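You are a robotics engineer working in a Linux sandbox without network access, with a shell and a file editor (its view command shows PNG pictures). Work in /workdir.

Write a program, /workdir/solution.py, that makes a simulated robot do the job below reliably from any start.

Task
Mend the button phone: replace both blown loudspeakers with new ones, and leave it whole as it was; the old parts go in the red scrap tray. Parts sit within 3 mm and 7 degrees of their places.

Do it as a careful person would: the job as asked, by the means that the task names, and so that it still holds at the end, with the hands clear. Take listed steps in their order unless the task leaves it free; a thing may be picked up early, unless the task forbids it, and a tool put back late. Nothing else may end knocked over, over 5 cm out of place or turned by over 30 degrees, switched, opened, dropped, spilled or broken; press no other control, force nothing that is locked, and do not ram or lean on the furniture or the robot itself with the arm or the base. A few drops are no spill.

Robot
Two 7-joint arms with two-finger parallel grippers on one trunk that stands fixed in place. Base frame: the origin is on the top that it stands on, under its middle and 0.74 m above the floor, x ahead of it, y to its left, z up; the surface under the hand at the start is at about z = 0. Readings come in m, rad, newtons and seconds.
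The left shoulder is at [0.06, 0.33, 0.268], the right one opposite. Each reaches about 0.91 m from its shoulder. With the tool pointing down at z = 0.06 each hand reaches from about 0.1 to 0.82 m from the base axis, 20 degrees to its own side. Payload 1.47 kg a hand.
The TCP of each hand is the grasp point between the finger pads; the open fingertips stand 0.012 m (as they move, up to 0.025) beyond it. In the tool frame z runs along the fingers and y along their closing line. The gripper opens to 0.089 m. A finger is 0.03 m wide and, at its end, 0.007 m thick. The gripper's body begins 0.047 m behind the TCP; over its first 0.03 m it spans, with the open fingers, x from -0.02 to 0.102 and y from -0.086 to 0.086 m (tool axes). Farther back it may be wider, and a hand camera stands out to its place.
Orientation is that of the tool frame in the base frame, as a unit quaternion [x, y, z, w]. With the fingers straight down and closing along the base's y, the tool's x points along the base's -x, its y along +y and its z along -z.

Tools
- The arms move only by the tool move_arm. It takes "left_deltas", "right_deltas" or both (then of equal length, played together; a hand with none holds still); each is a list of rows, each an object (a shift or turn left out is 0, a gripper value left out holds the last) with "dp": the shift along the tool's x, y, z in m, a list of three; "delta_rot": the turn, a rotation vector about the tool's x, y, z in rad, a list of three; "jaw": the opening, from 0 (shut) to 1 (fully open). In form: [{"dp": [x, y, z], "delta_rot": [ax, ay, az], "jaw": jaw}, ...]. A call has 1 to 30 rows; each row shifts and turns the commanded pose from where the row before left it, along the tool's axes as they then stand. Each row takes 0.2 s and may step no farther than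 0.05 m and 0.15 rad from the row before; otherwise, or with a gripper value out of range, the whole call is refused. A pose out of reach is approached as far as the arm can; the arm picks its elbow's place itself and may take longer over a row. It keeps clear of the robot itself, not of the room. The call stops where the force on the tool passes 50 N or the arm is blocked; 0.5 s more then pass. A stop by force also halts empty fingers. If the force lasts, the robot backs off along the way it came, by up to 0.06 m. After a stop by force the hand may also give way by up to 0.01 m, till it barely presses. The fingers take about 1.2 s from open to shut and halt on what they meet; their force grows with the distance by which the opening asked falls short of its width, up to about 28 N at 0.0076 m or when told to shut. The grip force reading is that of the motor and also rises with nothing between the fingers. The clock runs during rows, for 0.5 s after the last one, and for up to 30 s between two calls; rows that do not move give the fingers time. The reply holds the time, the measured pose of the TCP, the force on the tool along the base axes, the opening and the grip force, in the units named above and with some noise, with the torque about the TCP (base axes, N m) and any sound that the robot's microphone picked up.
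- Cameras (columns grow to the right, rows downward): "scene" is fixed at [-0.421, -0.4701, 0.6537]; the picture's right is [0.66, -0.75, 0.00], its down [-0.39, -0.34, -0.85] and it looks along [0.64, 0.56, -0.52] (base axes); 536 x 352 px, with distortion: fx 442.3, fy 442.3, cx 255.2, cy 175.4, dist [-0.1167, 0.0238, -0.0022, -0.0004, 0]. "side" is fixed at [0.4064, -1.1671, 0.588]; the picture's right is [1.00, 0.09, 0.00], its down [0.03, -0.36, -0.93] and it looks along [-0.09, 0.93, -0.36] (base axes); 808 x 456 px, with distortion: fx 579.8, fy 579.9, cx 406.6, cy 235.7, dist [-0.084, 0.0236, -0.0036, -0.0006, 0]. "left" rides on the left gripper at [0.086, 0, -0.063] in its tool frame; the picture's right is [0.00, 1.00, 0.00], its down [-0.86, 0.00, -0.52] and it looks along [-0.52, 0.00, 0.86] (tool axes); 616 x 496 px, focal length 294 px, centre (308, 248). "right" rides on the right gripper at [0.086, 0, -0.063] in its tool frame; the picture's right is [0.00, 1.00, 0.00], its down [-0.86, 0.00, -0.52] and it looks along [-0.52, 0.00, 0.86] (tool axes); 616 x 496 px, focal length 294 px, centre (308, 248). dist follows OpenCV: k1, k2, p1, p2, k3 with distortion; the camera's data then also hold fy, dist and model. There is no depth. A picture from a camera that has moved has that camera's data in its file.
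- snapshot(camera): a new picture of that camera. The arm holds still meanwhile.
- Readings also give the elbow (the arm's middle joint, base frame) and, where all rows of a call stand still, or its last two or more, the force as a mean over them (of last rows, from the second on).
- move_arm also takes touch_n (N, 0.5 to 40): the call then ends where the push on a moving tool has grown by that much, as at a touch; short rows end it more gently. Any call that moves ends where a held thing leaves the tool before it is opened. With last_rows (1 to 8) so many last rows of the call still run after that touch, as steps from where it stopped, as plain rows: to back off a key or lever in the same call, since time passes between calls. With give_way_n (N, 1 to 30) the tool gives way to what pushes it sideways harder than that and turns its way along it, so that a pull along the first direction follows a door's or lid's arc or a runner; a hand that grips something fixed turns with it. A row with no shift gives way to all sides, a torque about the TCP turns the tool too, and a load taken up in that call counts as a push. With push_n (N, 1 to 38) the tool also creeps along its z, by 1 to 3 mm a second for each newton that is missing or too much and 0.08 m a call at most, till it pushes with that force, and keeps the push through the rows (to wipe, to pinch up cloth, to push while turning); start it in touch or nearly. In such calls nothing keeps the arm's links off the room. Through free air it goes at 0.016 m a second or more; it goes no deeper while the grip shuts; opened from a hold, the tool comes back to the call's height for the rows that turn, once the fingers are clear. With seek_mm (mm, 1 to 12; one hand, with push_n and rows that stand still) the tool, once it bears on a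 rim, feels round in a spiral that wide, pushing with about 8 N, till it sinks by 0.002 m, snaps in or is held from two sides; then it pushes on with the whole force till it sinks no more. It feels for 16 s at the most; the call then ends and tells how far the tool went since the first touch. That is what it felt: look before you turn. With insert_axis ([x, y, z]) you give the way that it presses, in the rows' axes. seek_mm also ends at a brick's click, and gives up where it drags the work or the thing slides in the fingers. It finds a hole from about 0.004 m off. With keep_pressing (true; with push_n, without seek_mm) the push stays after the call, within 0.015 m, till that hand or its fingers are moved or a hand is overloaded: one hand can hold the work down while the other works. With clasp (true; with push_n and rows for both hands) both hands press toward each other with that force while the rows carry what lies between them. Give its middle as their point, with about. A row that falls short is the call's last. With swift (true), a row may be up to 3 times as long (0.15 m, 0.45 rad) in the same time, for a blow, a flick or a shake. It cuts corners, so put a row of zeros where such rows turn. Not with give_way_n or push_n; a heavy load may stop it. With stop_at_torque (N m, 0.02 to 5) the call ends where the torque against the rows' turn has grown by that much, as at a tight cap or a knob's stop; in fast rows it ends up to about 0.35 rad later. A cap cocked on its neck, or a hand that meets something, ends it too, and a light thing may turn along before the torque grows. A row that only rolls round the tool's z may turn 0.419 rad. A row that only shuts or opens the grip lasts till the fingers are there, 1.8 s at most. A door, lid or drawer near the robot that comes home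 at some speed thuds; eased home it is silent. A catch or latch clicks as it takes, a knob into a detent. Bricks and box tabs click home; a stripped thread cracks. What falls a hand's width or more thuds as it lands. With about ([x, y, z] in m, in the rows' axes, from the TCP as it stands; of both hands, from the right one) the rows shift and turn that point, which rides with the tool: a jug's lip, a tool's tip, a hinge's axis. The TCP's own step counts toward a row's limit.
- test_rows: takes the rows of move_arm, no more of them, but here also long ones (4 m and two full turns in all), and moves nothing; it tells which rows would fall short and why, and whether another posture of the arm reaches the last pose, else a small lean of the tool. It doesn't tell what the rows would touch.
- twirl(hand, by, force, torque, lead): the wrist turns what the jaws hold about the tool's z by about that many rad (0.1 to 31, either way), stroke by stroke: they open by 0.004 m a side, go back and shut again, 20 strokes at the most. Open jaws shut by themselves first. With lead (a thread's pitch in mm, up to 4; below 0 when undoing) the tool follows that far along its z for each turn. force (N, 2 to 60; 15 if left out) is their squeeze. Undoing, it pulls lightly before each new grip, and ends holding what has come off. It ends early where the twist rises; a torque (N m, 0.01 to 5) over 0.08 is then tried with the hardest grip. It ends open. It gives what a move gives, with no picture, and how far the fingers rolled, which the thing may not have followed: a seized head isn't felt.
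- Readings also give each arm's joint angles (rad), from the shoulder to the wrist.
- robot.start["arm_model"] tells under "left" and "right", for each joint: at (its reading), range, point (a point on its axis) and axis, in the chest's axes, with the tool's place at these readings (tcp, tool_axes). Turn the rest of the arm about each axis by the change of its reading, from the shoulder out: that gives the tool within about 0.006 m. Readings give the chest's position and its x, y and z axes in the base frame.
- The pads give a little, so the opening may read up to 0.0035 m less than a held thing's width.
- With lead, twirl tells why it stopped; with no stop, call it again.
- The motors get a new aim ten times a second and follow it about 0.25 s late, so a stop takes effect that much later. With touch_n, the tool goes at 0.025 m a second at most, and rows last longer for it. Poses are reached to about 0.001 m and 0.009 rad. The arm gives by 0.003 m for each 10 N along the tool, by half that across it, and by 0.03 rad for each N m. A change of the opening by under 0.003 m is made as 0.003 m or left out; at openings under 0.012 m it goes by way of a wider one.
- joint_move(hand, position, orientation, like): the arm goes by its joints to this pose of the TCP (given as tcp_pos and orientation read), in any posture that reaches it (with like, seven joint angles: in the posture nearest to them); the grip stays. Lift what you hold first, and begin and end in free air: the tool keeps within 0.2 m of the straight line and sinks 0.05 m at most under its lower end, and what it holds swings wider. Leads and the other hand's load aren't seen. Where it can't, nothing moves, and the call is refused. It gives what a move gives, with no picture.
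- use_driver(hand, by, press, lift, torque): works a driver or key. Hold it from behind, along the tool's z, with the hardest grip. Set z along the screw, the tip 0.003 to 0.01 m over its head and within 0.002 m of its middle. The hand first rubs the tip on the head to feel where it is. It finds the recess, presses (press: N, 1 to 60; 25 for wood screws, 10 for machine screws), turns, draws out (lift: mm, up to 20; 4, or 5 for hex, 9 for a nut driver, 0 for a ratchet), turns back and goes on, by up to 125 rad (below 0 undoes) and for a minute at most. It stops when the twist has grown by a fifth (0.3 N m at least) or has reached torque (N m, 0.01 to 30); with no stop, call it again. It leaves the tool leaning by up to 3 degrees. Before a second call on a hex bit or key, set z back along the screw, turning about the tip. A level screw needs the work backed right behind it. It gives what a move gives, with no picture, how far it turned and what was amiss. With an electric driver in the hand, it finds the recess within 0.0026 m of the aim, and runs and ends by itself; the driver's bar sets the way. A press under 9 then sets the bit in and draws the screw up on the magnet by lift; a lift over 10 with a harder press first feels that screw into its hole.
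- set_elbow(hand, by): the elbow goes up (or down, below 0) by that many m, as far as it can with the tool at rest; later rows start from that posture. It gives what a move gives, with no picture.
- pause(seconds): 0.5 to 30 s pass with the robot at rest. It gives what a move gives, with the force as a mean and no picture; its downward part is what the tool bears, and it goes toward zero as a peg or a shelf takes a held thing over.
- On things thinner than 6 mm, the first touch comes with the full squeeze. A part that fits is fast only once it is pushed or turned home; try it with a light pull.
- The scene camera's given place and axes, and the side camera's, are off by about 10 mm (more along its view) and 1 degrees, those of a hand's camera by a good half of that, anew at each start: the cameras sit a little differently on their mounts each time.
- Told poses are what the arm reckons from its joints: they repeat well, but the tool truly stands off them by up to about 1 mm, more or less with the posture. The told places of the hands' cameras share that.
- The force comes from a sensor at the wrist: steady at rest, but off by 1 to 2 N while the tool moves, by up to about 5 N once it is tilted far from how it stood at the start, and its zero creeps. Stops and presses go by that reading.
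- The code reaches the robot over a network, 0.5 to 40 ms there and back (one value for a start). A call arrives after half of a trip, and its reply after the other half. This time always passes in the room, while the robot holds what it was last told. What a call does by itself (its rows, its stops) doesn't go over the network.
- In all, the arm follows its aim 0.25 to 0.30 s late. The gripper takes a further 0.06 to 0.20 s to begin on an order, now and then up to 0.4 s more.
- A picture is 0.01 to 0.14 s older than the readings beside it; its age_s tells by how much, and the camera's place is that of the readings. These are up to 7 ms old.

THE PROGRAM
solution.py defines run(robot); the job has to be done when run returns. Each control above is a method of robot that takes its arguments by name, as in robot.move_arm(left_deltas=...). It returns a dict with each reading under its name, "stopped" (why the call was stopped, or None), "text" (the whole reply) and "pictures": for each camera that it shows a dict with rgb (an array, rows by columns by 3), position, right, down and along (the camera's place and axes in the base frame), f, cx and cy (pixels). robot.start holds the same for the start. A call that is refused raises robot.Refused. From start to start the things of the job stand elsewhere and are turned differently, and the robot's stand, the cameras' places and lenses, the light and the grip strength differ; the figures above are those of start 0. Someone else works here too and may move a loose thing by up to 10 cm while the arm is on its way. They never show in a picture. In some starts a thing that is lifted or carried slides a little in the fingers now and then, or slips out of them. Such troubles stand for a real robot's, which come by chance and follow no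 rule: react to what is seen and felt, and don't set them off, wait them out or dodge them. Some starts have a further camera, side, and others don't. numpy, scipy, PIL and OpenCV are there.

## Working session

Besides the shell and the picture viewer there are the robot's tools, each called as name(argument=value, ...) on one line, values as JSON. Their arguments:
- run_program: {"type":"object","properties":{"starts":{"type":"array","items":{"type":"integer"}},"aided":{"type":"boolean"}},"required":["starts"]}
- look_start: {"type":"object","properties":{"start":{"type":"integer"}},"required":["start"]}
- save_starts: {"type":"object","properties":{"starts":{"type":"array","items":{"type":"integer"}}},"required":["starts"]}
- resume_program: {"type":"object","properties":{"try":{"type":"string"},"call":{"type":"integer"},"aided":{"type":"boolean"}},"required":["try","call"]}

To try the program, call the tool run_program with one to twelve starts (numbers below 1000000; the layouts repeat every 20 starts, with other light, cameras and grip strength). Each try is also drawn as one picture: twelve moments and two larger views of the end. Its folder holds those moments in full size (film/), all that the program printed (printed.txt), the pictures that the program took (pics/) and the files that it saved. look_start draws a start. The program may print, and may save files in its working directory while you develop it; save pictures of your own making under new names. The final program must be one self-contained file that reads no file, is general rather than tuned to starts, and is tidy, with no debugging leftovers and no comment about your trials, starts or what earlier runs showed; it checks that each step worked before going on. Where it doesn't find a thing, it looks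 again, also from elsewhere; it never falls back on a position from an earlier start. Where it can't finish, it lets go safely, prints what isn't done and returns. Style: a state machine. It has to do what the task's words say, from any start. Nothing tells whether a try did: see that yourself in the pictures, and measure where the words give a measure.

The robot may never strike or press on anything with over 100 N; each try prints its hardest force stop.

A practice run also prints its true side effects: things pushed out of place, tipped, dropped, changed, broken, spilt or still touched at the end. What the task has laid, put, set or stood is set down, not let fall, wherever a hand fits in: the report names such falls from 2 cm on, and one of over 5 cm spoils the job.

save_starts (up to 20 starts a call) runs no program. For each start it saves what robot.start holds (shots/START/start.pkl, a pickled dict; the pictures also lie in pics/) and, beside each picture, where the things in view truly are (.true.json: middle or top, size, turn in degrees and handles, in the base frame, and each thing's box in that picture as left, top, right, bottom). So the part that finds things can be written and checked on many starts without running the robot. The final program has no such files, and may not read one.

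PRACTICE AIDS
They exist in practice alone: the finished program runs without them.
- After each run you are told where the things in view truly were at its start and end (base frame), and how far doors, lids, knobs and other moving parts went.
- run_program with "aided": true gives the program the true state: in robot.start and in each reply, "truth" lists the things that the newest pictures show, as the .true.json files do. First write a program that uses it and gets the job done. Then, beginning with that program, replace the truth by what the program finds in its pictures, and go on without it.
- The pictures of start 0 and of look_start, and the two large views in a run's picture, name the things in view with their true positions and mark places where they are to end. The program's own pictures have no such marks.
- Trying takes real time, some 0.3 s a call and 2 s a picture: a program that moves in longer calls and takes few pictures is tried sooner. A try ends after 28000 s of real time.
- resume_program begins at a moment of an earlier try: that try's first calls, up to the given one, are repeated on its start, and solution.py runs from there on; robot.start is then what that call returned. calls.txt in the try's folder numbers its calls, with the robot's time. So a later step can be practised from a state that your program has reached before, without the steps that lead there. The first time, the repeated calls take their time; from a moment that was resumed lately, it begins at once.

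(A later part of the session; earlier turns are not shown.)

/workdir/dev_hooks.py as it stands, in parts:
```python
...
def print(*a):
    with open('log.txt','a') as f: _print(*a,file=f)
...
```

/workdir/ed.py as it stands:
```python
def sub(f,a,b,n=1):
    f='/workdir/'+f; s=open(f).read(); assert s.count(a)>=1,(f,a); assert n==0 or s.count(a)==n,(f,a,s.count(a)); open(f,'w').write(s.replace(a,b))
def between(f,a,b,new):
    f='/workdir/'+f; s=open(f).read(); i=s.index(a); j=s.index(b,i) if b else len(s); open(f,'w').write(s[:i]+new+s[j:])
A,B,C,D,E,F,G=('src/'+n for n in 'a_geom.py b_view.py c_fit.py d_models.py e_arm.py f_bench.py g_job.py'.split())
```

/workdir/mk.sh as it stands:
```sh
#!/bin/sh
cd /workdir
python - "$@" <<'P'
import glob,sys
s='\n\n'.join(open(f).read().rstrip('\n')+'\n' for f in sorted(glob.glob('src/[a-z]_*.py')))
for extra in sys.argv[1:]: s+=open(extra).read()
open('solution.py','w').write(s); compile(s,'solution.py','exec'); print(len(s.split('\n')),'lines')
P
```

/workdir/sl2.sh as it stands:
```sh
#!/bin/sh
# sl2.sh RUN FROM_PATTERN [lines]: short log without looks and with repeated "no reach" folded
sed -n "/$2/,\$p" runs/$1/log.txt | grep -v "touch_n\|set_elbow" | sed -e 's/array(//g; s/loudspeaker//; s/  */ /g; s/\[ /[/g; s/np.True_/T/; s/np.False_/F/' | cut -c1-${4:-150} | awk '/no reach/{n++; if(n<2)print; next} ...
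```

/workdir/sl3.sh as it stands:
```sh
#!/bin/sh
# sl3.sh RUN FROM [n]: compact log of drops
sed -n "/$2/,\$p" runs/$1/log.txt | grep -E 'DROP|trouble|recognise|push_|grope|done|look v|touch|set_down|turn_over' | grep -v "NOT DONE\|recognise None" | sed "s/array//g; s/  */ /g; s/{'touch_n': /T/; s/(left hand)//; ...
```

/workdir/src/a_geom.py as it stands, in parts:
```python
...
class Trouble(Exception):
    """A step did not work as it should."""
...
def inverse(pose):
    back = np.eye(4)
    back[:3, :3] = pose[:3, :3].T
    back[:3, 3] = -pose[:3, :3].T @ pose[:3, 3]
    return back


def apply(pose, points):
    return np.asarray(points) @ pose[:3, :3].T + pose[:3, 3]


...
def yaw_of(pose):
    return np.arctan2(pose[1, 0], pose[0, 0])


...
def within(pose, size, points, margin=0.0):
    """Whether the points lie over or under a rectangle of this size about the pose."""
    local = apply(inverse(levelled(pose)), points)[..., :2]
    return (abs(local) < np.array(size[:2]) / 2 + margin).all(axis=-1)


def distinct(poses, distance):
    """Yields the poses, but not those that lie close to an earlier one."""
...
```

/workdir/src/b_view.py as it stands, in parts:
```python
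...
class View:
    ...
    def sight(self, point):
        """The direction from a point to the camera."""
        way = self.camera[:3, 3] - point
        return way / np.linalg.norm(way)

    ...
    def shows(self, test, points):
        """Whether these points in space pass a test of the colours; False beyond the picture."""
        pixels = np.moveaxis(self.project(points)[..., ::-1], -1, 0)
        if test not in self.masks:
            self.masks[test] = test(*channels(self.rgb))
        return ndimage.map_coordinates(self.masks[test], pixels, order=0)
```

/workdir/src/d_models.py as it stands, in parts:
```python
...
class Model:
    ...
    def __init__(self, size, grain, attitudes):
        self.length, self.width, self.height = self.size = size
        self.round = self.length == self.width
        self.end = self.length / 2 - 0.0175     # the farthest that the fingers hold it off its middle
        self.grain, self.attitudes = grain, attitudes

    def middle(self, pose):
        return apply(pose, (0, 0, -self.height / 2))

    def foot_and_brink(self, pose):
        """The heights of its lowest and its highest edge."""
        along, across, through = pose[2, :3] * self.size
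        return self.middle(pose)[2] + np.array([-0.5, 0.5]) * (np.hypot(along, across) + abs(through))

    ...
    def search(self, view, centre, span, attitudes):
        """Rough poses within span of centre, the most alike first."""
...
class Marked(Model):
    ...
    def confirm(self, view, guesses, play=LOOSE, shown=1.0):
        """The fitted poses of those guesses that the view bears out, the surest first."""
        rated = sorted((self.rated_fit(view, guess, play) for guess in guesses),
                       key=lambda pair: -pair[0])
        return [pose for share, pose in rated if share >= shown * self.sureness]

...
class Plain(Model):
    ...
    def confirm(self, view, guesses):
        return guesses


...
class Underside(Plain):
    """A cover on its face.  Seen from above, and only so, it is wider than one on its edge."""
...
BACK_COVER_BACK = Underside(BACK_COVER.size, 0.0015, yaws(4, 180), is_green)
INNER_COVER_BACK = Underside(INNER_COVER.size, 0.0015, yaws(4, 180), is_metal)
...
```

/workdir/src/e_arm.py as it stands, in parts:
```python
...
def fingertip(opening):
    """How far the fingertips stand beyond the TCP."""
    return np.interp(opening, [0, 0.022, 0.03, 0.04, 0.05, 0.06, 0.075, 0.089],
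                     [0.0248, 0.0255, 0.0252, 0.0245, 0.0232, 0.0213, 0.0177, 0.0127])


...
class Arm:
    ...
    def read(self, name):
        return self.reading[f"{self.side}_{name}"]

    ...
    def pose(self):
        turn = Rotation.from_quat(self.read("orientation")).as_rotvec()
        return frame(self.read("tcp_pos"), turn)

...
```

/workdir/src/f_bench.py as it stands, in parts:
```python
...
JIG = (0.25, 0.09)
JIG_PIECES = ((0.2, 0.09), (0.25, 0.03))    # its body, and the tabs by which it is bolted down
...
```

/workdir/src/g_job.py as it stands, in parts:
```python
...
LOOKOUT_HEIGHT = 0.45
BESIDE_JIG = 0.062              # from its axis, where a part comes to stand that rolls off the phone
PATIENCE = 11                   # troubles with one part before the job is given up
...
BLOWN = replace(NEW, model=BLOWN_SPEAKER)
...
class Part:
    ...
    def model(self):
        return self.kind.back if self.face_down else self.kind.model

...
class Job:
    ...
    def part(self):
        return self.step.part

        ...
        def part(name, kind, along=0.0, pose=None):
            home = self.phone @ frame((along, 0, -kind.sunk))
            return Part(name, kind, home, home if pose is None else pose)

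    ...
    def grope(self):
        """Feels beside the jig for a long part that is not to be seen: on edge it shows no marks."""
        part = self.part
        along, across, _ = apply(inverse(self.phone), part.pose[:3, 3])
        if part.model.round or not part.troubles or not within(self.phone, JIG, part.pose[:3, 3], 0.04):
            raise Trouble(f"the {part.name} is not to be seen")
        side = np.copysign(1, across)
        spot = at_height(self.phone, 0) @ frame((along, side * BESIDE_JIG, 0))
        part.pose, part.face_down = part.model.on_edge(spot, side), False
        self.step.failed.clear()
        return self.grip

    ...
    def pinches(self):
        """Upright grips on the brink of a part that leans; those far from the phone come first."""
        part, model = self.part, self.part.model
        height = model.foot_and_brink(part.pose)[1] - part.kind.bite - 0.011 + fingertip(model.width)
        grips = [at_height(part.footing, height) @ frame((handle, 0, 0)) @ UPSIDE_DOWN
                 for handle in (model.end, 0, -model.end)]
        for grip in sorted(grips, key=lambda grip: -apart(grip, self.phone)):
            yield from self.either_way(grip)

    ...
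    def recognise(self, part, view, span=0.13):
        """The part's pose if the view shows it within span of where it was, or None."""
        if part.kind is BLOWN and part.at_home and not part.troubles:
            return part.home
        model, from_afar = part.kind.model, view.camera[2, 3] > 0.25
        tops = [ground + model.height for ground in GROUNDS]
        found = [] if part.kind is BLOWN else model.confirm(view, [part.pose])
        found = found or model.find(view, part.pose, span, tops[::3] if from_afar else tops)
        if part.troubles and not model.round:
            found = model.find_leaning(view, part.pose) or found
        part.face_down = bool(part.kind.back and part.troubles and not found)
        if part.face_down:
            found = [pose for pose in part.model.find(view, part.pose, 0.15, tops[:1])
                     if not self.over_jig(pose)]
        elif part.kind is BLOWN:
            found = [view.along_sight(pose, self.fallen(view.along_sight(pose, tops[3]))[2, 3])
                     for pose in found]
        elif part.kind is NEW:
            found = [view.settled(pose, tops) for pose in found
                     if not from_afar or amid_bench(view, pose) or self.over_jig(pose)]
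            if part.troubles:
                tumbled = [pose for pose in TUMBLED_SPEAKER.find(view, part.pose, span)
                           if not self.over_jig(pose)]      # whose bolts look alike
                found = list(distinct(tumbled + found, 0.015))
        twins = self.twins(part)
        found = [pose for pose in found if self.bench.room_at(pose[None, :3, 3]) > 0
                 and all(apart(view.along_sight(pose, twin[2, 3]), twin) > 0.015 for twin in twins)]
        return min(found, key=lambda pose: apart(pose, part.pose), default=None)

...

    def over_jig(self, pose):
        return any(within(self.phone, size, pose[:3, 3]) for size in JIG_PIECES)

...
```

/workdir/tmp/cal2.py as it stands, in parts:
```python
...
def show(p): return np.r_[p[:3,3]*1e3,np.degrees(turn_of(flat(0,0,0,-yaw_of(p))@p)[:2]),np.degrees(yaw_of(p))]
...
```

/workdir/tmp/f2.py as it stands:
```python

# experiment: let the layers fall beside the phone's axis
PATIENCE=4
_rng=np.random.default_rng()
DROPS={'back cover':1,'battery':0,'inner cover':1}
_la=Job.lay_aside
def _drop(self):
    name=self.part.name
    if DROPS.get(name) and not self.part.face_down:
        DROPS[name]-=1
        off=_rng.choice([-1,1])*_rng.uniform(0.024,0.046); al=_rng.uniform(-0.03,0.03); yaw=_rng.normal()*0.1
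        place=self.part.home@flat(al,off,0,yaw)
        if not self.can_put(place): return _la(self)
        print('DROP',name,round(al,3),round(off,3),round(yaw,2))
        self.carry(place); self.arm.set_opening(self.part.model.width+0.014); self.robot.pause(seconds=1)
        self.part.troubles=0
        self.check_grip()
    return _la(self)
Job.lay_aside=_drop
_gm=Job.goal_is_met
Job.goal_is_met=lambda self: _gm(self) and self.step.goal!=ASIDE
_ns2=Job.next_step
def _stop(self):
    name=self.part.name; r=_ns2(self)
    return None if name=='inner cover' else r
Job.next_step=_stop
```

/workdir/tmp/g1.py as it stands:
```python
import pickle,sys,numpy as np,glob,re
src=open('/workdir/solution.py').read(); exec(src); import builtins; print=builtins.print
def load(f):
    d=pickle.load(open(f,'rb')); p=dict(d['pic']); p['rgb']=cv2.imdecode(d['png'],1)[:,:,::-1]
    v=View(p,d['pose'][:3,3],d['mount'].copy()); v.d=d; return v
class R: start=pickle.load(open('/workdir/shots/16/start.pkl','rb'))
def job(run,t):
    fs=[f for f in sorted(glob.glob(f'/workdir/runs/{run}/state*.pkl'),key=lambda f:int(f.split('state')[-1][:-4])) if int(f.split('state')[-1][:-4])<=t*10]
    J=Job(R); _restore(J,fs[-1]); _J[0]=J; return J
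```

```bash
cd /workdir; cat > tmp/h7.py <<'P'
exec(open('/workdir/tmp/g1.py').read())
B,I=BACK_COVER_BACK,INNER_COVER_BACK
Underside.least_likeness=0.5
for r,M,ns,kind in (('055_start9',I,(20,21,22,23),'DOWN'),('055_start3',B,(12,13,14,15,16),'DOWN'),('055_start4',I,(23,24,25,26),'DOWN'),('049_start4',B,range(12,16),'DOWN'),('055_start9',B,(12,13),'DOWN'),
   ('049_start0',B,range(12,22),'edge'),('049_start1',B,range(12,22),'edge'),('049_start3',B,range(12,22),'edge'),('049_start16',B,range(12,22),'edge'),('050_start4',B,range(12,22),'edge'),('050_start9',B,range(12,22),'edge'),('055_start0',I,range(20,26),'lean'),('055_start7',I,range(19,21),'lean')):
  for n in ns:
    v=load(f'/workdir/runs/{r}/v{n:03d}.pkl'); near=v.d['ppose']; ph=v.d['phone']
    found=M.search(v,np.append(near[:2,3],M.height),0.15,M.attitudes)
    found=sorted(found,key=lambda p:-p[0]); ps=list(distinct([p for _,p in found],0.02))
    for l,p in found:
        if not any(p is q for q in ps): continue
        if any(within(ph,s,p[:3,3]) for s in JIG_PIECES): continue
        if not M.confirm(v,[p]): continue
        flanks = np.array([np.linspace((-0.4, y, 0), (0.4, y, 0)) for y in (-0.4, 0.4)]) * M.size
        print(r,kind,n,round(float(l),2),(inverse(ph)@p)[:2,3].round(3)*1e3,round(np.degrees(yaw_of(inverse(ph)@p))),v.shows(M.has_colour,apply(p,flanks)).mean(axis=1).round(2)*100,round(v.sight(p[:3,3])@p[:3,1],2))
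P
python tmp/h7.py
```

```text
055_start9 DOWN 20 0.79 [-4. 85.] 170 [84. 80.] 0.23
055_start9 DOWN 21 0.84 [-0. 82.] 166 [92. 62.] 0.11
055_start9 DOWN 22 0.76 [-2. 84.] 170 [96. 82.] 0.05
055_start9 DOWN 23 0.85 [-1. 81.] 166 [96. 64.] 0.0
055_start3 DOWN 12 0.62 [-8. 75.] -179 [100. 100.] 0.16
055_start3 DOWN 12 0.53 [-7. 50.] 177 [100.  84.] 0.07
055_start3 DOWN 13 0.67 [-8. 75.] -179 [100. 100.] 0.12
055_start3 DOWN 13 0.55 [-7. 54.] -179 [100.  80.] 0.04
055_start3 DOWN 14 0.68 [-8. 73.] -179 [100. 100.] 0.08
055_start3 DOWN 15 0.65 [-9. 73.] -179 [100. 100.] 0.11
055_start4 DOWN 24 0.93 [-12.  90.] 178 [90. 64.] 0.19
055_start4 DOWN 25 0.91 [-12.  90.] 178 [90. 64.] -0.02
055_start4 DOWN 26 0.91 [-3. 88.] 178 [92. 64.] -0.02
049_start4 DOWN 13 0.95 [-10.  98.] 178 [100. 100.] 0.24
049_start4 DOWN 14 0.95 [-10.  98.] 178 [100. 100.] 0.17
049_start4 DOWN 15 0.94 [-10.  98.] 178 [100. 100.] 0.18
055_start9 DOWN 12 0.75 [-13. -91.] -166 [100. 100.] -0.2
055_start9 DOWN 12 0.55 [-46. -98.] -162 [80. 94.] -0.12
055_start9 DOWN 13 0.83 [-14. -89.] -170 [100. 100.] -0.14
049_start0 edge 13 0.62 [-17. -49.] -178 [62. 70.] -0.03
049_start16 edge 13 0.7 [ -0. -50.] 178 [ 90. 100.] -0.06
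050_start4 edge 19 0.61 [ 5. 49.] -178 [100.  90.] -0.12
050_start4 edge 20 0.58 [ 5. 51.] 178 [96. 86.] -0.13
050_start4 edge 20 0.56 [-20.  51.] -178 [92. 76.] -0.1
050_start9 edge 12 0.8 [ 0. 50.] -178 [100.  82.] 0.13
055_start0 lean 22 0.63 [-34. -62.] -174 [94. 90.] 0.03
055_start0 lean 22 0.57 [ -4. -59.] -174 [68. 94.] 0.03
055_start0 lean 23 0.6 [-39. -62.] -174 [96. 84.] 0.08
055_start0 lean 24 0.61 [-38. -61.] -174 [98. 84.] 0.1
055_start0 lean 25 0.7 [-112.  -64.] -178 [96. 90.] 0.05
055_start0 lean 25 0.62 [-90. -63.] -178 [78. 78.] 0.05
055_start7 lean 20 0.63 [ -3. -46.] -174 [96. 64.] 0.08
```

```bash
cd /workdir; python - <<'P'
from ed import *
sub(G,"""                     if not self.over_jig(pose)]
        elif part.kind is BLOWN:""","""                     if not self.over_jig(pose, margin=model.width / 2 - 0.005)]
        elif part.kind is BLOWN:""")
sub(G,"""    def over_jig(self, pose):
        return any(within(self.phone, size, pose[:3, 3]) for size in JIG_PIECES)""","""    def over_jig(self, pose, margin=0.0):
        return any(within(self.phone, size, pose[:3, 3], margin) for size in JIG_PIECES)""")
P
sed -i 's/^PATIENCE=4/PATIENCE=6/' tmp/f2.py
./mk.sh dev_hooks.py; awk 'length>100{print FILENAME": "FNR": "length}' src/*.py
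```

```text
2054 lines
src/d_models.py: 38: 102
src/d_models.py: 47: 102
src/g_job.py: 10: 101
src/g_job.py: 222: 101
src/g_job.py: 225: 104
src/g_job.py: 560: 101
```

```bash
cd /workdir; python - <<'P'
from ed import *
sub(D,"""        self.end = self.length / 2 - 0.0175     # the farthest that the fingers hold it off its middle""",
"""        self.end = self.length / 2 - 0.0175     # the farthest grip, from its middle""")
sub(D,"""        return self.middle(pose)[2] + np.array([-0.5, 0.5]) * (np.hypot(along, across) + abs(through))""",
"""        extent = np.hypot(along, across) + abs(through)
        return self.middle(pose)[2] + np.array([-0.5, 0.5]) * extent""")
sub(G,"""BESIDE_JIG = 0.062              # from its axis, where a part comes to stand that rolls off the phone""",
"""BESIDE_JIG = 0.062              # from its axis, where a part lands that rolls off the phone""")
sub(G,'''        """Feels beside the jig for a long part that is not to be seen: on edge it shows no marks."""
        part = self.part
        along, across, _ = apply(inverse(self.phone), part.pose[:3, 3])
        if part.model.round or not part.troubles or not within(self.phone, JIG, part.pose[:3, 3], 0.04):
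            raise Trouble(f"the {part.name} is not to be seen")
''','''        """Feels beside the jig for a long part that is lost; on its edge it shows no marks."""
        part = self.part
        if part.model.round or not part.troubles or not self.over_jig(part.pose, margin=0.04):
            raise Trouble(f"the {part.name} is not to be seen")
        along, across, _ = apply(inverse(self.phone), part.pose[:3, 3])
''')
sub(G,"""        height = model.foot_and_brink(part.pose)[1] - part.kind.bite - 0.011 + fingertip(model.width)
""","""        _, brink = model.foot_and_brink(part.pose)
        height = brink - part.kind.bite - 0.011 + fingertip(model.width)
""")
P
./mk.sh dev_hooks.py; awk 'length>100{print FILENAME": "FNR": "length}' src/*.py
```

```text
2056 lines
```

run_program(starts=[1005,1006], aided=true)

```text
start 1005: the program ran to its end; ended at 344 s after 267 calls; force stops 0; side effects: none; picture: runs/056_start1005/film.png
truly, at the start (base frame, m): new loudspeaker middle [0.403, 0.01, 0.011], turned -7.0 degrees; new loudspeaker middle [0.294, -0.106, 0.013], turned -173.0 degrees; button phone body middle [0.275, 0.16, 0.024], turned -90.0 degrees; green back cover middle [0.275, 0.16, 0.038], turned -90.0 degrees; red scrap tray top [0.275, -0.225, 0.004], turned -90.0 degrees; spares board middle [0.348, -0.052, 0.004], turned -105.0 degrees; button phone leaflet middle [0.644, 0.233, 0.133], turned -91.0 degrees; red scrap tray middle [0.275, -0.225, 0.013], turned -90.0 degrees
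truly, at the end (base frame, m): new loudspeaker middle [0.275, 0.209, 0.033], turned -143.0 degrees; button phone body middle [0.275, 0.16, 0.024], turned -90.0 degrees; green back cover middle [0.275, 0.16, 0.038], turned -90.0 degrees; blown loudspeaker middle [0.268, -0.23, 0.009], turned -90.0 degrees; blown loudspeaker middle [0.268, -0.193, 0.009], turned -91.0 degrees; red scrap tray top [0.275, -0.225, 0.004], turned -90.0 degrees; spares board middle [0.348, -0.052, 0.004], turned -105.0 degrees; button phone leaflet middle [0.644, 0.233, 0.133], turned -91.0 degrees
real 893s; done 11; ['trouble: the new loudspeaker sits badly between the fingers']

start 1006: the program ran to its end; ended at 335 s after 263 calls; force stops 0; side effects: none; picture: runs/056_start1006/film.png
truly, at the start (base frame, m): new loudspeaker middle [0.226, 0.001, 0.009], turned 69.0 degrees; new loudspeaker middle [0.39, 0.193, 0.005], turned -27.0 degrees; button phone body middle [0.275, 0.16, 0.024], turned -90.0 degrees; green back cover middle [0.275, 0.16, 0.038], turned -90.0 degrees; red scrap tray top [0.275, -0.225, 0.004], turned -90.0 degrees; button phone leaflet middle [0.563, 0.054, 0.133], turned -97.0 degrees; red scrap tray middle [0.275, -0.225, 0.013], turned -90.0 degrees; spares board middle [0.161, -0.053, 0.004], turned -117.0 degrees
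truly, at the end (base frame, m): new loudspeaker middle [0.275, 0.208, 0.033], turned -81.0 degrees; new loudspeaker middle [0.275, 0.11, 0.033], turned -28.0 degrees; button phone body middle [0.275, 0.16, 0.024], turned -90.0 degrees; green back cover middle [0.275, 0.16, 0.038], turned -90.0 degrees; blown loudspeaker middle [0.269, -0.229, 0.009], turned -89.0 degrees; blown loudspeaker middle [0.269, -0.193, 0.009], turned -89.0 degrees; red scrap tray top [0.275, -0.225, 0.004], turned -90.0 degrees; button phone leaflet middle [0.563, 0.054, 0.133], turned -97.0 degrees; spares board middle [0.161, -0.053, 0.004], turned -117.0 degrees; mug middle [0.69, -0.46, 0.048], turned 50.0 degrees
real 875s; done 11; ['trouble: the new loudspeaker sits badly between the fingers']
```

```bash
cd /workdir; ls runs | tail -4; cat tmp/f2.py | head -6; ./mk.sh dev_hooks.py tmp/f2.py
```

```text
055_start7
055_start9
056_start1005
056_start1006

# experiment: let the layers fall beside the phone's axis
PATIENCE=6
_rng=np.random.default_rng()
DROPS={'back cover':1,'battery':0,'inner cover':1}
_la=Job.lay_aside
2082 lines
```

run_program(starts=[0,1,4,9,12,15], aided=true)

```text
start 0: the program ran to its end; ended at 382 s after 212 calls; force stops 0; side effects: none; picture: runs/057_start0/film.png
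truly, at the start (base frame, m): new loudspeaker middle [0.077, -0.058, 0.005], turned 178.0 degrees; new loudspeaker middle [0.397, 0.078, 0.005], turned 174.0 degrees; button phone body middle [0.275, 0.16, 0.024], turned -90.0 degrees; green back cover middle [0.275, 0.16, 0.038], turned -90.0 degrees; red scrap tray top [0.275, -0.225, 0.004], turned -90.0 degrees; spares board middle [0.275, -0.06, 0.004], turned -90.0 degrees; button phone leaflet middle [0.638, 0.102, 0.133], turned -96.0 degrees; red scrap tray middle [0.275, -0.225, 0.013], turned -90.0 degrees
truly, at the end (base frame, m): new loudspeaker middle [0.077, -0.058, 0.005], turned 178.0 degrees; new loudspeaker middle [0.397, 0.078, 0.005], turned 174.0 degrees; thick phone battery middle [0.376, 0.16, 0.006], turned -91.0 degrees; button phone body middle [0.275, 0.16, 0.024], turned -90.0 degrees; grey inner cover middle [0.444, 0.188, 0.007], turned -90.0 degrees; green back cover middle [0.175, 0.141, 0.008], turned -90.0 degrees; blown loudspeaker middle [0.274, 0.209, 0.033], turned -90.0 degrees; blown loudspeaker middle [0.275, 0.111, 0.033], turned -90.0 degrees; red scrap tray top [0.275, -0.225, 0.004], turned -90.0 degrees; button phone leaflet middle [0.638, 0.102, 0.133], turned -96.0 degrees; spares board middle [0.275, -0.06, 0.004], turned -90.0 degrees
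real 999s; done 3; ['trouble: the back cover has slipped out', 'trouble: the inner cover has slipped out']

start 1: the program ran to its end; ended at 485 s after 254 calls; force stops 0; side effects: none; picture: runs/057_start1/film.png
truly, at the start (base frame, m): new loudspeaker middle [0.368, 0.085, 0.005], turned 137.0 degrees; new loudspeaker middle [0.327, -0.031, 0.013], turned 176.0 degrees; button phone body middle [0.275, 0.16, 0.024], turned -90.0 degrees; green back cover middle [0.275, 0.16, 0.038], turned -90.0 degrees; red scrap tray top [0.275, -0.225, 0.004], turned -90.0 degrees; button phone leaflet middle [0.525, 0.102, 0.133], turned -94.0 degrees; spares board middle [0.273, -0.059, 0.004], turned -105.0 degrees; red scrap tray middle [0.275, -0.225, 0.013], turned -90.0 degrees
truly, at the end (base frame, m): new loudspeaker middle [0.368, 0.085, 0.005], turned 137.0 degrees; new loudspeaker middle [0.327, -0.031, 0.013], turned 176.0 degrees; thick phone battery middle [0.184, 0.148, 0.006], turned -90.0 degrees; button phone body middle [0.275, 0.16, 0.024], turned -90.0 degrees; grey inner cover middle [0.18, 0.029, 0.007], turned -90.0 degrees; green back cover middle [0.28, 0.368, 0.008], turned -90.0 degrees; blown loudspeaker middle [0.275, 0.209, 0.033], turned -90.0 degrees; blown loudspeaker middle [0.275, 0.111, 0.033], turned -90.0 degrees; red scrap tray top [0.275, -0.225, 0.004], turned -90.0 degrees; spares board middle [0.273, -0.059, 0.004], turned -105.0 degrees; red scrap tray middle [0.275, -0.225, 0.013], turned -90.0 degrees; button phone leaflet middle [0.525, 0.102, 0.133], turned -94.0 degrees
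real 1310s; done 3; ['trouble: the back cover has slipped out', 'trouble: the back cover has slipped out', 'trouble: the back cover had to be pushed clear', 'trouble: the inner cover has slipped out', 'trouble: the inner cover found no level ground to stand on']

start 4: the program ran to its end; ended at 136 s after 96 calls; force stops 0; side effects: none; picture: runs/057_start4/film.png
truly, at the start (base frame, m): new loudspeaker middle [0.44, -0.016, 0.005], turned -156.0 degrees; new loudspeaker middle [0.207, -0.018, 0.013], turned -41.0 degrees; button phone body middle [0.275, 0.16, 0.024], turned -90.0 degrees; green back cover middle [0.275, 0.16, 0.038], turned -90.0 degrees; red scrap tray top [0.275, -0.225, 0.004], turned -90.0 degrees; red scrap tray middle [0.275, -0.225, 0.013], turned -90.0 degrees; button phone leaflet middle [0.547, 0.257, 0.133], turned -88.0 degrees; spares board middle [0.2, -0.068, 0.004], turned -82.0 degrees
truly, at the end (base frame, m): new loudspeaker middle [0.44, -0.016, 0.005], turned -156.0 degrees; new loudspeaker middle [0.207, -0.03, 0.013], turned -43.0 degrees; thick phone battery middle [0.276, 0.16, 0.036], turned -90.0 degrees; button phone body middle [0.275, 0.16, 0.024], turned -90.0 degrees; grey inner cover middle [0.275, 0.16, 0.035], turned -90.0 degrees; green back cover middle [0.33, 0.038, 0.016], turned -142.0 degrees; red scrap tray top [0.275, -0.225, 0.004], turned -90.0 degrees; spares board middle [0.2, -0.08, 0.004], turned -84.0 degrees; red scrap tray middle [0.275, -0.225, 0.013], turned -90.0 degrees; button phone leaflet middle [0.547, 0.257, 0.133], turned -88.0 degrees; mug middle [0.69, -0.46, 0.048], turned 50.0 degrees
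real 380s; done 0; ['trouble: the back cover has slipped out', 'trouble: the fingers met something beside the back cover', 'trouble: the back cover had to be pushed clear', 'trouble: the left hand did not arrive', 'trouble: the left hand did not arrive', 'trouble: the back cover found no level ground to stand on', 'trouble: the back cover found no level ground to stand on', 'NOT DONE: lay aside the back cover', 'NOT DONE: lay aside the battery', 'NOT DONE: lay aside the inner cover', 'NOT DONE: scrap the blown loudspeaker', 'NOT DONE: scrap the blown loudspeaker']

start 9: the program ran to its end; ended at 282 s after 213 calls; force stops 0; side effects: none; picture: runs/057_start9/film.png
truly, at the start (base frame, m): new loudspeaker middle [0.153, 0.15, 0.005], turned -142.0 degrees; new loudspeaker middle [0.187, -0.095, 0.013], turned -140.0 degrees; button phone body middle [0.275, 0.16, 0.024], turned -90.0 degrees; green back cover middle [0.275, 0.16, 0.038], turned -90.0 degrees; red scrap tray top [0.275, -0.225, 0.004], turned -90.0 degrees; button phone leaflet middle [0.548, 0.24, 0.133], turned -73.0 degrees; spares board middle [0.175, -0.025, 0.004], turned -99.0 degrees; red scrap tray middle [0.275, -0.225, 0.013], turned -90.0 degrees
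truly, at the end (base frame, m): new loudspeaker middle [0.153, 0.15, 0.005], turned -142.0 degrees; new loudspeaker middle [0.187, -0.095, 0.013], turned -140.0 degrees; thick phone battery middle [0.28, 0.332, 0.006], turned -90.0 degrees; button phone body middle [0.275, 0.16, 0.024], turned -90.0 degrees; grey inner cover middle [0.209, 0.192, 0.015], turned -85.0 degrees; green back cover middle [0.376, 0.127, 0.008], turned -90.0 degrees; blown loudspeaker middle [0.275, 0.209, 0.033], turned -90.0 degrees; blown loudspeaker middle [0.275, 0.111, 0.033], turned -90.0 degrees; red scrap tray top [0.275, -0.225, 0.004], turned -90.0 degrees; spares board middle [0.175, -0.025, 0.004], turned -99.0 degrees; button phone leaflet middle [0.548, 0.24, 0.133], turned -73.0 degrees; mug middle [0.69, -0.46, 0.048], turned 50.0 degrees
real 721s; done 2; ['trouble: the back cover has slipped out', 'trouble: the fingers missed the back cover', 'trouble: the fingers met something beside the back cover', 'trouble: the back cover had to be pushed clear', 'trouble: the fingers missed the back cover', 'trouble: the inner cover has slipped out', 'trouble: the left hand did not arrive', 'trouble: the left hand did not arrive', 'trouble: the left hand did not arrive', 'trouble: the left hand did not arrive', 'trouble: the left hand did not arrive', 'trouble: the left hand did not arrive']

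start 12: the program ran to its end; ended at 630 s after 295 calls; force stops 0; side effects: none; picture: runs/057_start12/film.png
truly, at the start (base frame, m): new loudspeaker middle [0.361, 0.014, 0.005], turned 125.0 degrees; new loudspeaker middle [0.154, 0.052, 0.005], turned 47.0 degrees; button phone body middle [0.275, 0.16, 0.024], turned -90.0 degrees; green back cover middle [0.275, 0.16, 0.038], turned -90.0 degrees; red scrap tray top [0.275, -0.225, 0.004], turned -90.0 degrees; button phone leaflet middle [0.516, 0.041, 0.133], turned -98.0 degrees; spares board middle [0.275, -0.06, 0.004], turned -90.0 degrees; red scrap tray middle [0.275, -0.225, 0.013], turned -90.0 degrees
truly, at the end (base frame, m): new loudspeaker middle [0.361, 0.014, 0.005], turned 125.0 degrees; new loudspeaker middle [0.154, 0.052, 0.005], turned 47.0 degrees; thick phone battery middle [0.162, 0.207, 0.006], turned -52.0 degrees; button phone body middle [0.275, 0.16, 0.024], turned -90.0 degrees; grey inner cover middle [0.19, 0.266, 0.014], turned -88.0 degrees; green back cover middle [0.291, 0.367, 0.008], turned -90.0 degrees; blown loudspeaker middle [0.275, 0.209, 0.033], turned -90.0 degrees; red scrap tray top [0.275, -0.225, 0.004], turned -90.0 degrees; spares board middle [0.275, -0.06, 0.004], turned -90.0 degrees; button phone leaflet middle [0.516, 0.041, 0.133], turned -98.0 degrees; mug middle [0.69, -0.46, 0.048], turned 50.0 degrees
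real 1699s; done 2; ['trouble: the back cover has slipped out', 'trouble: the inner cover has slipped out', 'trouble: the fingers met something beside the inner cover', 'trouble: the fingers met something beside the inner cover', 'trouble: the inner cover is not where it seemed to be', 'trouble: the inner cover had to be pushed clear', 'trouble: the fingers met something beside the inner cover', 'trouble: the fingers met something beside the inner cover', 'NOT DONE: lay aside the inner cover', 'NOT DONE: scrap the blown loudspeaker', 'NOT DONE: scrap the blown loudspeaker', 'NOT DONE: fit the new loudspeaker']

start 15: the program ran to its end; ended at 296 s after 192 calls; force stops 0; side effects: none; picture: runs/057_start15/film.png
truly, at the start (base frame, m): new loudspeaker middle [0.205, -0.085, 0.013], turned -148.0 degrees; new loudspeaker middle [0.13, -0.007, 0.013], turned -97.0 degrees; button phone body middle [0.275, 0.16, 0.024], turned -90.0 degrees; green back cover middle [0.275, 0.16, 0.038], turned -90.0 degrees; red scrap tray top [0.275, -0.225, 0.004], turned -90.0 degrees; red scrap tray middle [0.275, -0.225, 0.013], turned -90.0 degrees; button phone leaflet middle [0.588, 0.273, 0.133], turned -89.0 degrees; spares board middle [0.172, -0.045, 0.004], turned -101.0 degrees
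truly, at the end (base frame, m): new loudspeaker middle [0.205, -0.085, 0.013], turned -148.0 degrees; new loudspeaker middle [0.13, -0.007, 0.013], turned -97.0 degrees; thick phone battery middle [0.185, 0.145, 0.006], turned -91.0 degrees; button phone body middle [0.275, 0.16, 0.024], turned -90.0 degrees; grey inner cover middle [0.368, 0.033, 0.007], turned -90.0 degrees; green back cover middle [0.379, 0.192, 0.008], turned -90.0 degrees; blown loudspeaker middle [0.275, 0.209, 0.033], turned -90.0 degrees; blown loudspeaker middle [0.275, 0.111, 0.033], turned -90.0 degrees; red scrap tray top [0.275, -0.225, 0.004], turned -90.0 degrees; spares board middle [0.172, -0.045, 0.004], turned -101.0 degrees; red scrap tray middle [0.275, -0.225, 0.013], turned -90.0 degrees; button phone leaflet middle [0.588, 0.273, 0.133], turned -89.0 degrees
real 793s; done 3; ['trouble: the back cover has slipped out', 'trouble: the inner cover has slipped out']
```

```bash
cd /workdir; ./sl2.sh 057_start4 DROP 70 170
```

```text
DROP back cover 0.017 -0.03 0.08
trouble: the back cover has slipped out
57s recover back cover left
59s locate back cover left
 look v012 [([0.221, 0.14, 0.022], -90.0, 33)]
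 recognise ([215.7, 141.1, 29.1, 33.4, -0. , -89.7]), '', '')
 look v013 [([0.221, 0.14, 0.022], -90.0, 33)]
 recognise ([215.6, 141.2, 29.2, 33.5, -0.1, -89.7]), '', '')
65s grip back cover left
trouble: the fingers met something beside the back cover
72s recover back cover left
73s locate back cover left
 look v014 [([0.221, 0.14, 0.022], -90.0, 33)]
 recognise ([215.6, 141.3, 29.4, 33.4, -0.1, -89.7]), '', '')
74s grip back cover left
74s push_clear back cover left
trouble: the back cover had to be pushed clear
92s recover back cover left
95s locate back cover left
 look v015 [([0.221, 0.065, 0.022], -89.0, 33)]
 recognise ([216.3, 65.4, 29.1, 33.1, 0. , -88.9]), '', '')
103s grip back cover left
trouble: the left hand did not arrive
114s recover back cover left
trouble: the left hand did not arrive
115s recover back cover left
116s lay_aside back cover left
 look_at_grip [-53.7 -8. -18.1 90.7 0.2 0.1]
trouble: the back cover found no level ground to stand on
123s recover back cover left
124s lay_aside back cover left
 look_at_grip [-53.7 -8. -18.1 90.7 0.2 0.1]
trouble: the back cover found no level ground to stand on
130s give_up back cover left
NOT DONE: lay aside the back cover
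NOT DONE: lay aside the battery
NOT DONE: lay aside the inner cover
NOT DONE: scrap the blown 
NOT DONE: scrap the blown 
NOT DONE: fit the new 
NOT DONE: fit the new 
NOT DONE: fit the inner cover
NOT DONE: fit the battery
NOT DONE: fit the back cover
134s withdraw back cover left
```

```bash
cd /workdir; ./sl2.sh 057_start9 "DROP inner" 60 170; echo; ./sl3.sh 057_start12 "DROP inner" 50
```

```text
DROP inner cover -0.022 -0.044 -0.29
trouble: the inner cover has slipped out
201s recover inner cover left
203s locate inner cover left
 look v023 [([0.209, 0.192, 0.015], -85.0, 16)]
 recognise ([206.7, 192.3, 22. , 16.4, -1.9, -84.8]), '', '')
 214.5 ['left hand out of reach, approached as far as the arm can: row 7 (row 7: joint 2, 4 at its end (1 is at the shoulder); short by 0.012 m and 0.0 rad)'] [187.2 191.
trouble: the left hand did not arrive
214s recover inner cover left
214s locate inner cover left
 no reach left [198.2 241.2 34.2] -85 0.29
   ... 2
 222.7 ['left hand out of reach, approached as far as the arm can: row 4 (row 4: joint 2, 4 at its end (1 is at the shoulder); short by 0.014 m and 0.0 rad)'] [186.5 190.
trouble: the left hand did not arrive
223s recover inner cover left
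223s locate inner cover left
 236.3 ['left hand out of reach, approached as far as the arm can: row 12 (row 12: joint 2, 4 at its end (1 is at the shoulder); short by 0.015 m and 0.0 rad)'] [188.6 19
trouble: the left hand did not arrive
236s recover inner cover left
236s locate inner cover left
 no reach left [198.2 241.2 34.2] -85 0.29
   ... 2
 250.2 ['left hand out of reach, approached as far as the arm can: row 13 (row 13: joint 2, 4 at its end (1 is at the shoulder); short by 0.014 m and 0.0 rad)'] [186.5 19
trouble: the left hand did not arrive
250s recover inner cover left
250s locate inner cover left
 263.7 ['left hand out of reach, approached as far as the arm can: row 12 (row 12: joint 2, 4 at its end (1 is at the shoulder); short by 0.011 m and 0.0 rad)'] [186.7 19
trouble: the left hand did not arrive
264s recover inner cover left
264s locate inner cover left
 no reach left [198.2 241.2 34.2] -85 0.29
   ... 2
 277.2 ['left hand out of reach, approached as far as the arm can: row 12 (row 12: joint 2, 4 at its end (1 is at the shoulder); short by 0.011 m and 0.0 rad)'] [187.2 19
trouble: the left hand did not arrive
277s give_up inner cover left
NOT DONE: lay aside the inner cover
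NOT DONE: scrap the blown 
NOT DONE: scrap the blown 
NOT DONE: fit the new 
NOT DONE: fit the new 
NOT DONE: fit the inner cover
NOT DONE: fit the battery
NOT DONE: fit the back cover
277s withdraw inner cover left

DROP inner cover -0.028 -0.034 -0.11
trouble: the inner cover has slipped out
 look v021 [([0.2, 0.189, 0.014], -83.0, 174)]
 recognise (([204.5, 180.1, 13.5, 0. , 0. , 104. ])
 recognise (([200.9, 191.6, 13.5, 0. , 0. , 100. ])
 247.2 T4} row 20 : touch [209.8 143.8 51.1] [-0.8, -0.2, 0.9] 0.0633
trouble: the fingers met something beside the inner cover
 recognise (([191.8, 191.1, 13.5, 0. , 0. , 84. ])
 268.2 T4} row 24 : touch [187.5 141.3 39.9] [-0.5, 0.4, 0.9] 0.0633
trouble: the fingers met something beside the inner cover
 look v024 [([0.208, 0.189, 0.016], -90.0, 159)]
 recognise (([208.3, 190.2, 13.5, 0. , 0. , 92. ])
 recognise (([207.2, 223.1, 13.5, 0. , 0. , 92. ])
 recognise (([206.6, 196.1, 13.5, 0. , 0. , 92. ])
 recognise (([207.2, 223.1, 13.5, 0. , 0. , 92. ])
 recognise (([208.4, 188.7, 13.5, 0. , 0. , 92. ])
trouble: the inner cover is not where it seemed to be
 recognise (([208. , 200.6, 13.5, 0. , 0. , 92. ])
 recognise (([207.3, 221.6, 13.5, 0. , 0. , 92. ])
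 recognise (([209.7, 194.7, 13.5, 0. , 0. , 92. ])
 recognise (([208.4, 188.7, 13.5, 0. , 0. , 92. ])
 recognise (([206.9, 188.6, 13.5, 0. , 0. , 92. ])
554s push_clear inner cover left
 569.4 T4} [210.2 98.6 27.2] [-0.8, -0.1, -0.5] 0.0
 575.8 T8} [206.7 182.6 27.3] [-0.5, -0.1, -0.5] 0.0
trouble: the inner cover had to be pushed clear
 look v047 [([0.188, 0.265, 0.014], -88.0, 173)]
 recognise (([189.5, 262.5, 13.5, 0. , 0. , 100. ])
 600.1 T4} row 22 : touch [198.7 214.2 44.9] [-0.8, 0.1, 1.2] 0.0633
trouble: the fingers met something beside the inner cover
 look v048 [([0.19, 0.264, 0.014], -90.0, 173)]
 recognise (([192.3, 264.3, 13.5, 0. , 0. , 96. ])
 624.9 T4} row 22 : touch [197.6 216.6 44.9] [-0.8, 0.0, 0.6] 0.0633
trouble: the fingers met something beside the inner cover
```

```bash
cd /workdir; sed -n '/103s grip/,/give_up/p' runs/057_start4/log.txt | cut -c1-260; tail -22 runs/057_start4/posture.txt; ls runs/057_start4/film
```

```text
103s grip back cover left
       110.2 {'touch_n': 4}   [221.3  11.6  44.2] [-0.3, -0.3, 0.1] 0.0705
trouble: the left hand did not arrive
114s recover back cover left
trouble: the left hand did not arrive
115s recover back cover left
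116s lay_aside back cover left
    look_at_grip [-53.7  -8.  -18.1  90.7   0.2   0.1]
       122.6 {'touch_n': 4} row 11 (left hand): touch  [113.9 110.2  57.6] [-0.1, -0.5, 0.7] 0.0168
trouble: the back cover found no level ground to stand on
123s recover back cover left
124s lay_aside back cover left
    look_at_grip [-53.7  -8.  -18.1  90.7   0.2   0.1]
       130.4 {'touch_n': 4} row 8 (left hand): touch  [310.9 -15.5  70.6] [-0.6, -0.4, 0.8] 0.0171
trouble: the back cover found no level ground to stand on
130s give_up back cover left
72.7 l move [220  88 106] az -57 j [ 47 -24  11 162   7  42 -38] elbow [  2 377 556]
74.3 l move [216 141  99] az -50 j [ 45 -35   6 171   6  44 -44] elbow [-32 414 539]
78.2 l move [219 235 105] az -31 j [ 33 -59  -3 180  -3  58 -56] elbow [-126  455  464]
79.5 l elbow [219 235 105] az -31 j [ 57 -65 -35 179 -35  67 -34] elbow [-52 554 429]
92.4 l move [219 159  27] az -47 j [103 -42 -76 171 -67  45   1] elbow [152 499 495]
93.9 l elbow [220 160  27] az -47 j [ 70 -20 -32 175 -28  24 -25] elbow [ 67 395 559]
94.9 l move [220 160 106] az -47 j [ 68 -43 -26 172 -24  50 -26] elbow [ 20 493 514]
95.8 l elbow [220 160 105] az -47 j [ 64 -42 -21 172 -19  49 -29] elbow [  7 480 520]
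97.8 l move [221 160 360] az -47 j [ 67 -48 -11 133  -9  95 -31] elbow [ -4 504 501]
103.0 l move [216  65 100] az -60 j [ 50 -19  10 160   5  39 -34] elbow [ 22 361 562]
105.4 l move [222  12 105] az -63 j [ 50 -10  13 150   3  40 -29] elbow [ 50 323 565]
113.7 l move [223  10  65] az -63 j [ 49  -3  14 151   2  32 -28] elbow [ 74 294 563]
114.9 l move [222  12  90] az -63 j [ 50  -8  14 151   3  37 -28] elbow [ 58 313 565]
115.9 l move [221  12  95] az -63 j [ 50  -9  14 151   3  38 -28] elbow [ 55 317 565]
118.5 l move [115 111  92] az -76 j [ 52 -18   0 162  30  62 -58] elbow [ 34 363 563]
119.8 l move [115 111  92] az -76 j [ 52 -18   1 162  30  62 -58] elbow [ 34 363 563]
123.8 l move [114 111  91] az -76 j [ 52 -18   1 162  30  62 -58] elbow [ 34 362 563]
126.9 l move [312 -16  92] az -54 j [ 50  29   2 101   3  83 -84] elbow [179 186 500]
128.3 l move [311 -16  92] az -54 j [ 50  28   2 102   3  83 -84] elbow [178 187 501]
132.2 l move [311 -15  71] az -54 j [ 50  30   2 103   3  80 -84] elbow [183 182 495]
134.2 l move [310 -15 104] az -54 j [ 49  27   3 102   3  84 -84] elbow [175 192 506]
135.6 l move [311 -15 250] az -54 j [ 48  19   4  88   3 105 -82] elbow [155 219 528]
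00_0s.png
01_13s.png
02_25s.png
03_39s.png
04_50s.png
05_64s.png
06_72s.png
07_85s.png
08_98s.png
09_110s.png
10_123s.png
11_136s.png
```

```bash
cd /workdir; cat mont.py; cat > tmp/show.py <<'P'
import sys,pickle,cv2,numpy as np
ims=[]
for a in sys.argv[1:]:
    r,n=a.split(':'); d=pickle.load(open(f'/workdir/runs/{r}/v{int(n):03d}.pkl','rb')); im=cv2.imdecode(d['png'],1); cv2.putText(im,a,(5,20),0,0.6,(255,255,255),2); ims.append(im)
while len(ims)%2: ims.append(0*ims[0])
cv2.imwrite('/workdir/tmp/show.png',np.vstack([np.hstack(ims[i:i+2]) for i in range(0,len(ims),2)]))
P
python tmp/show.py 057_start12:21 057_start12:22 057_start12:24 057_start12:48
```

```text
import sys
from PIL import Image
# usage: mont.py out ncol scale rot files...
out,nc,sc,rot=sys.argv[1],int(sys.argv[2]),float(sys.argv[3]),int(sys.argv[4])
ims=[Image.open(f).convert('RGB') for f in sys.argv[5:]]
ims=[i.rotate(rot,expand=True).resize((int(i.width*sc),int(i.height*sc)),Image.LANCZOS) for i in ims]
w=max(i.width for i in ims);h=max(i.height for i in ims)
W=Image.new('RGB',(w*nc,h*((len(ims)+nc-1)//nc)))
for k,i in enumerate(ims):W.paste(i,(k%nc*w,k//nc*h))
W.save(out)
```

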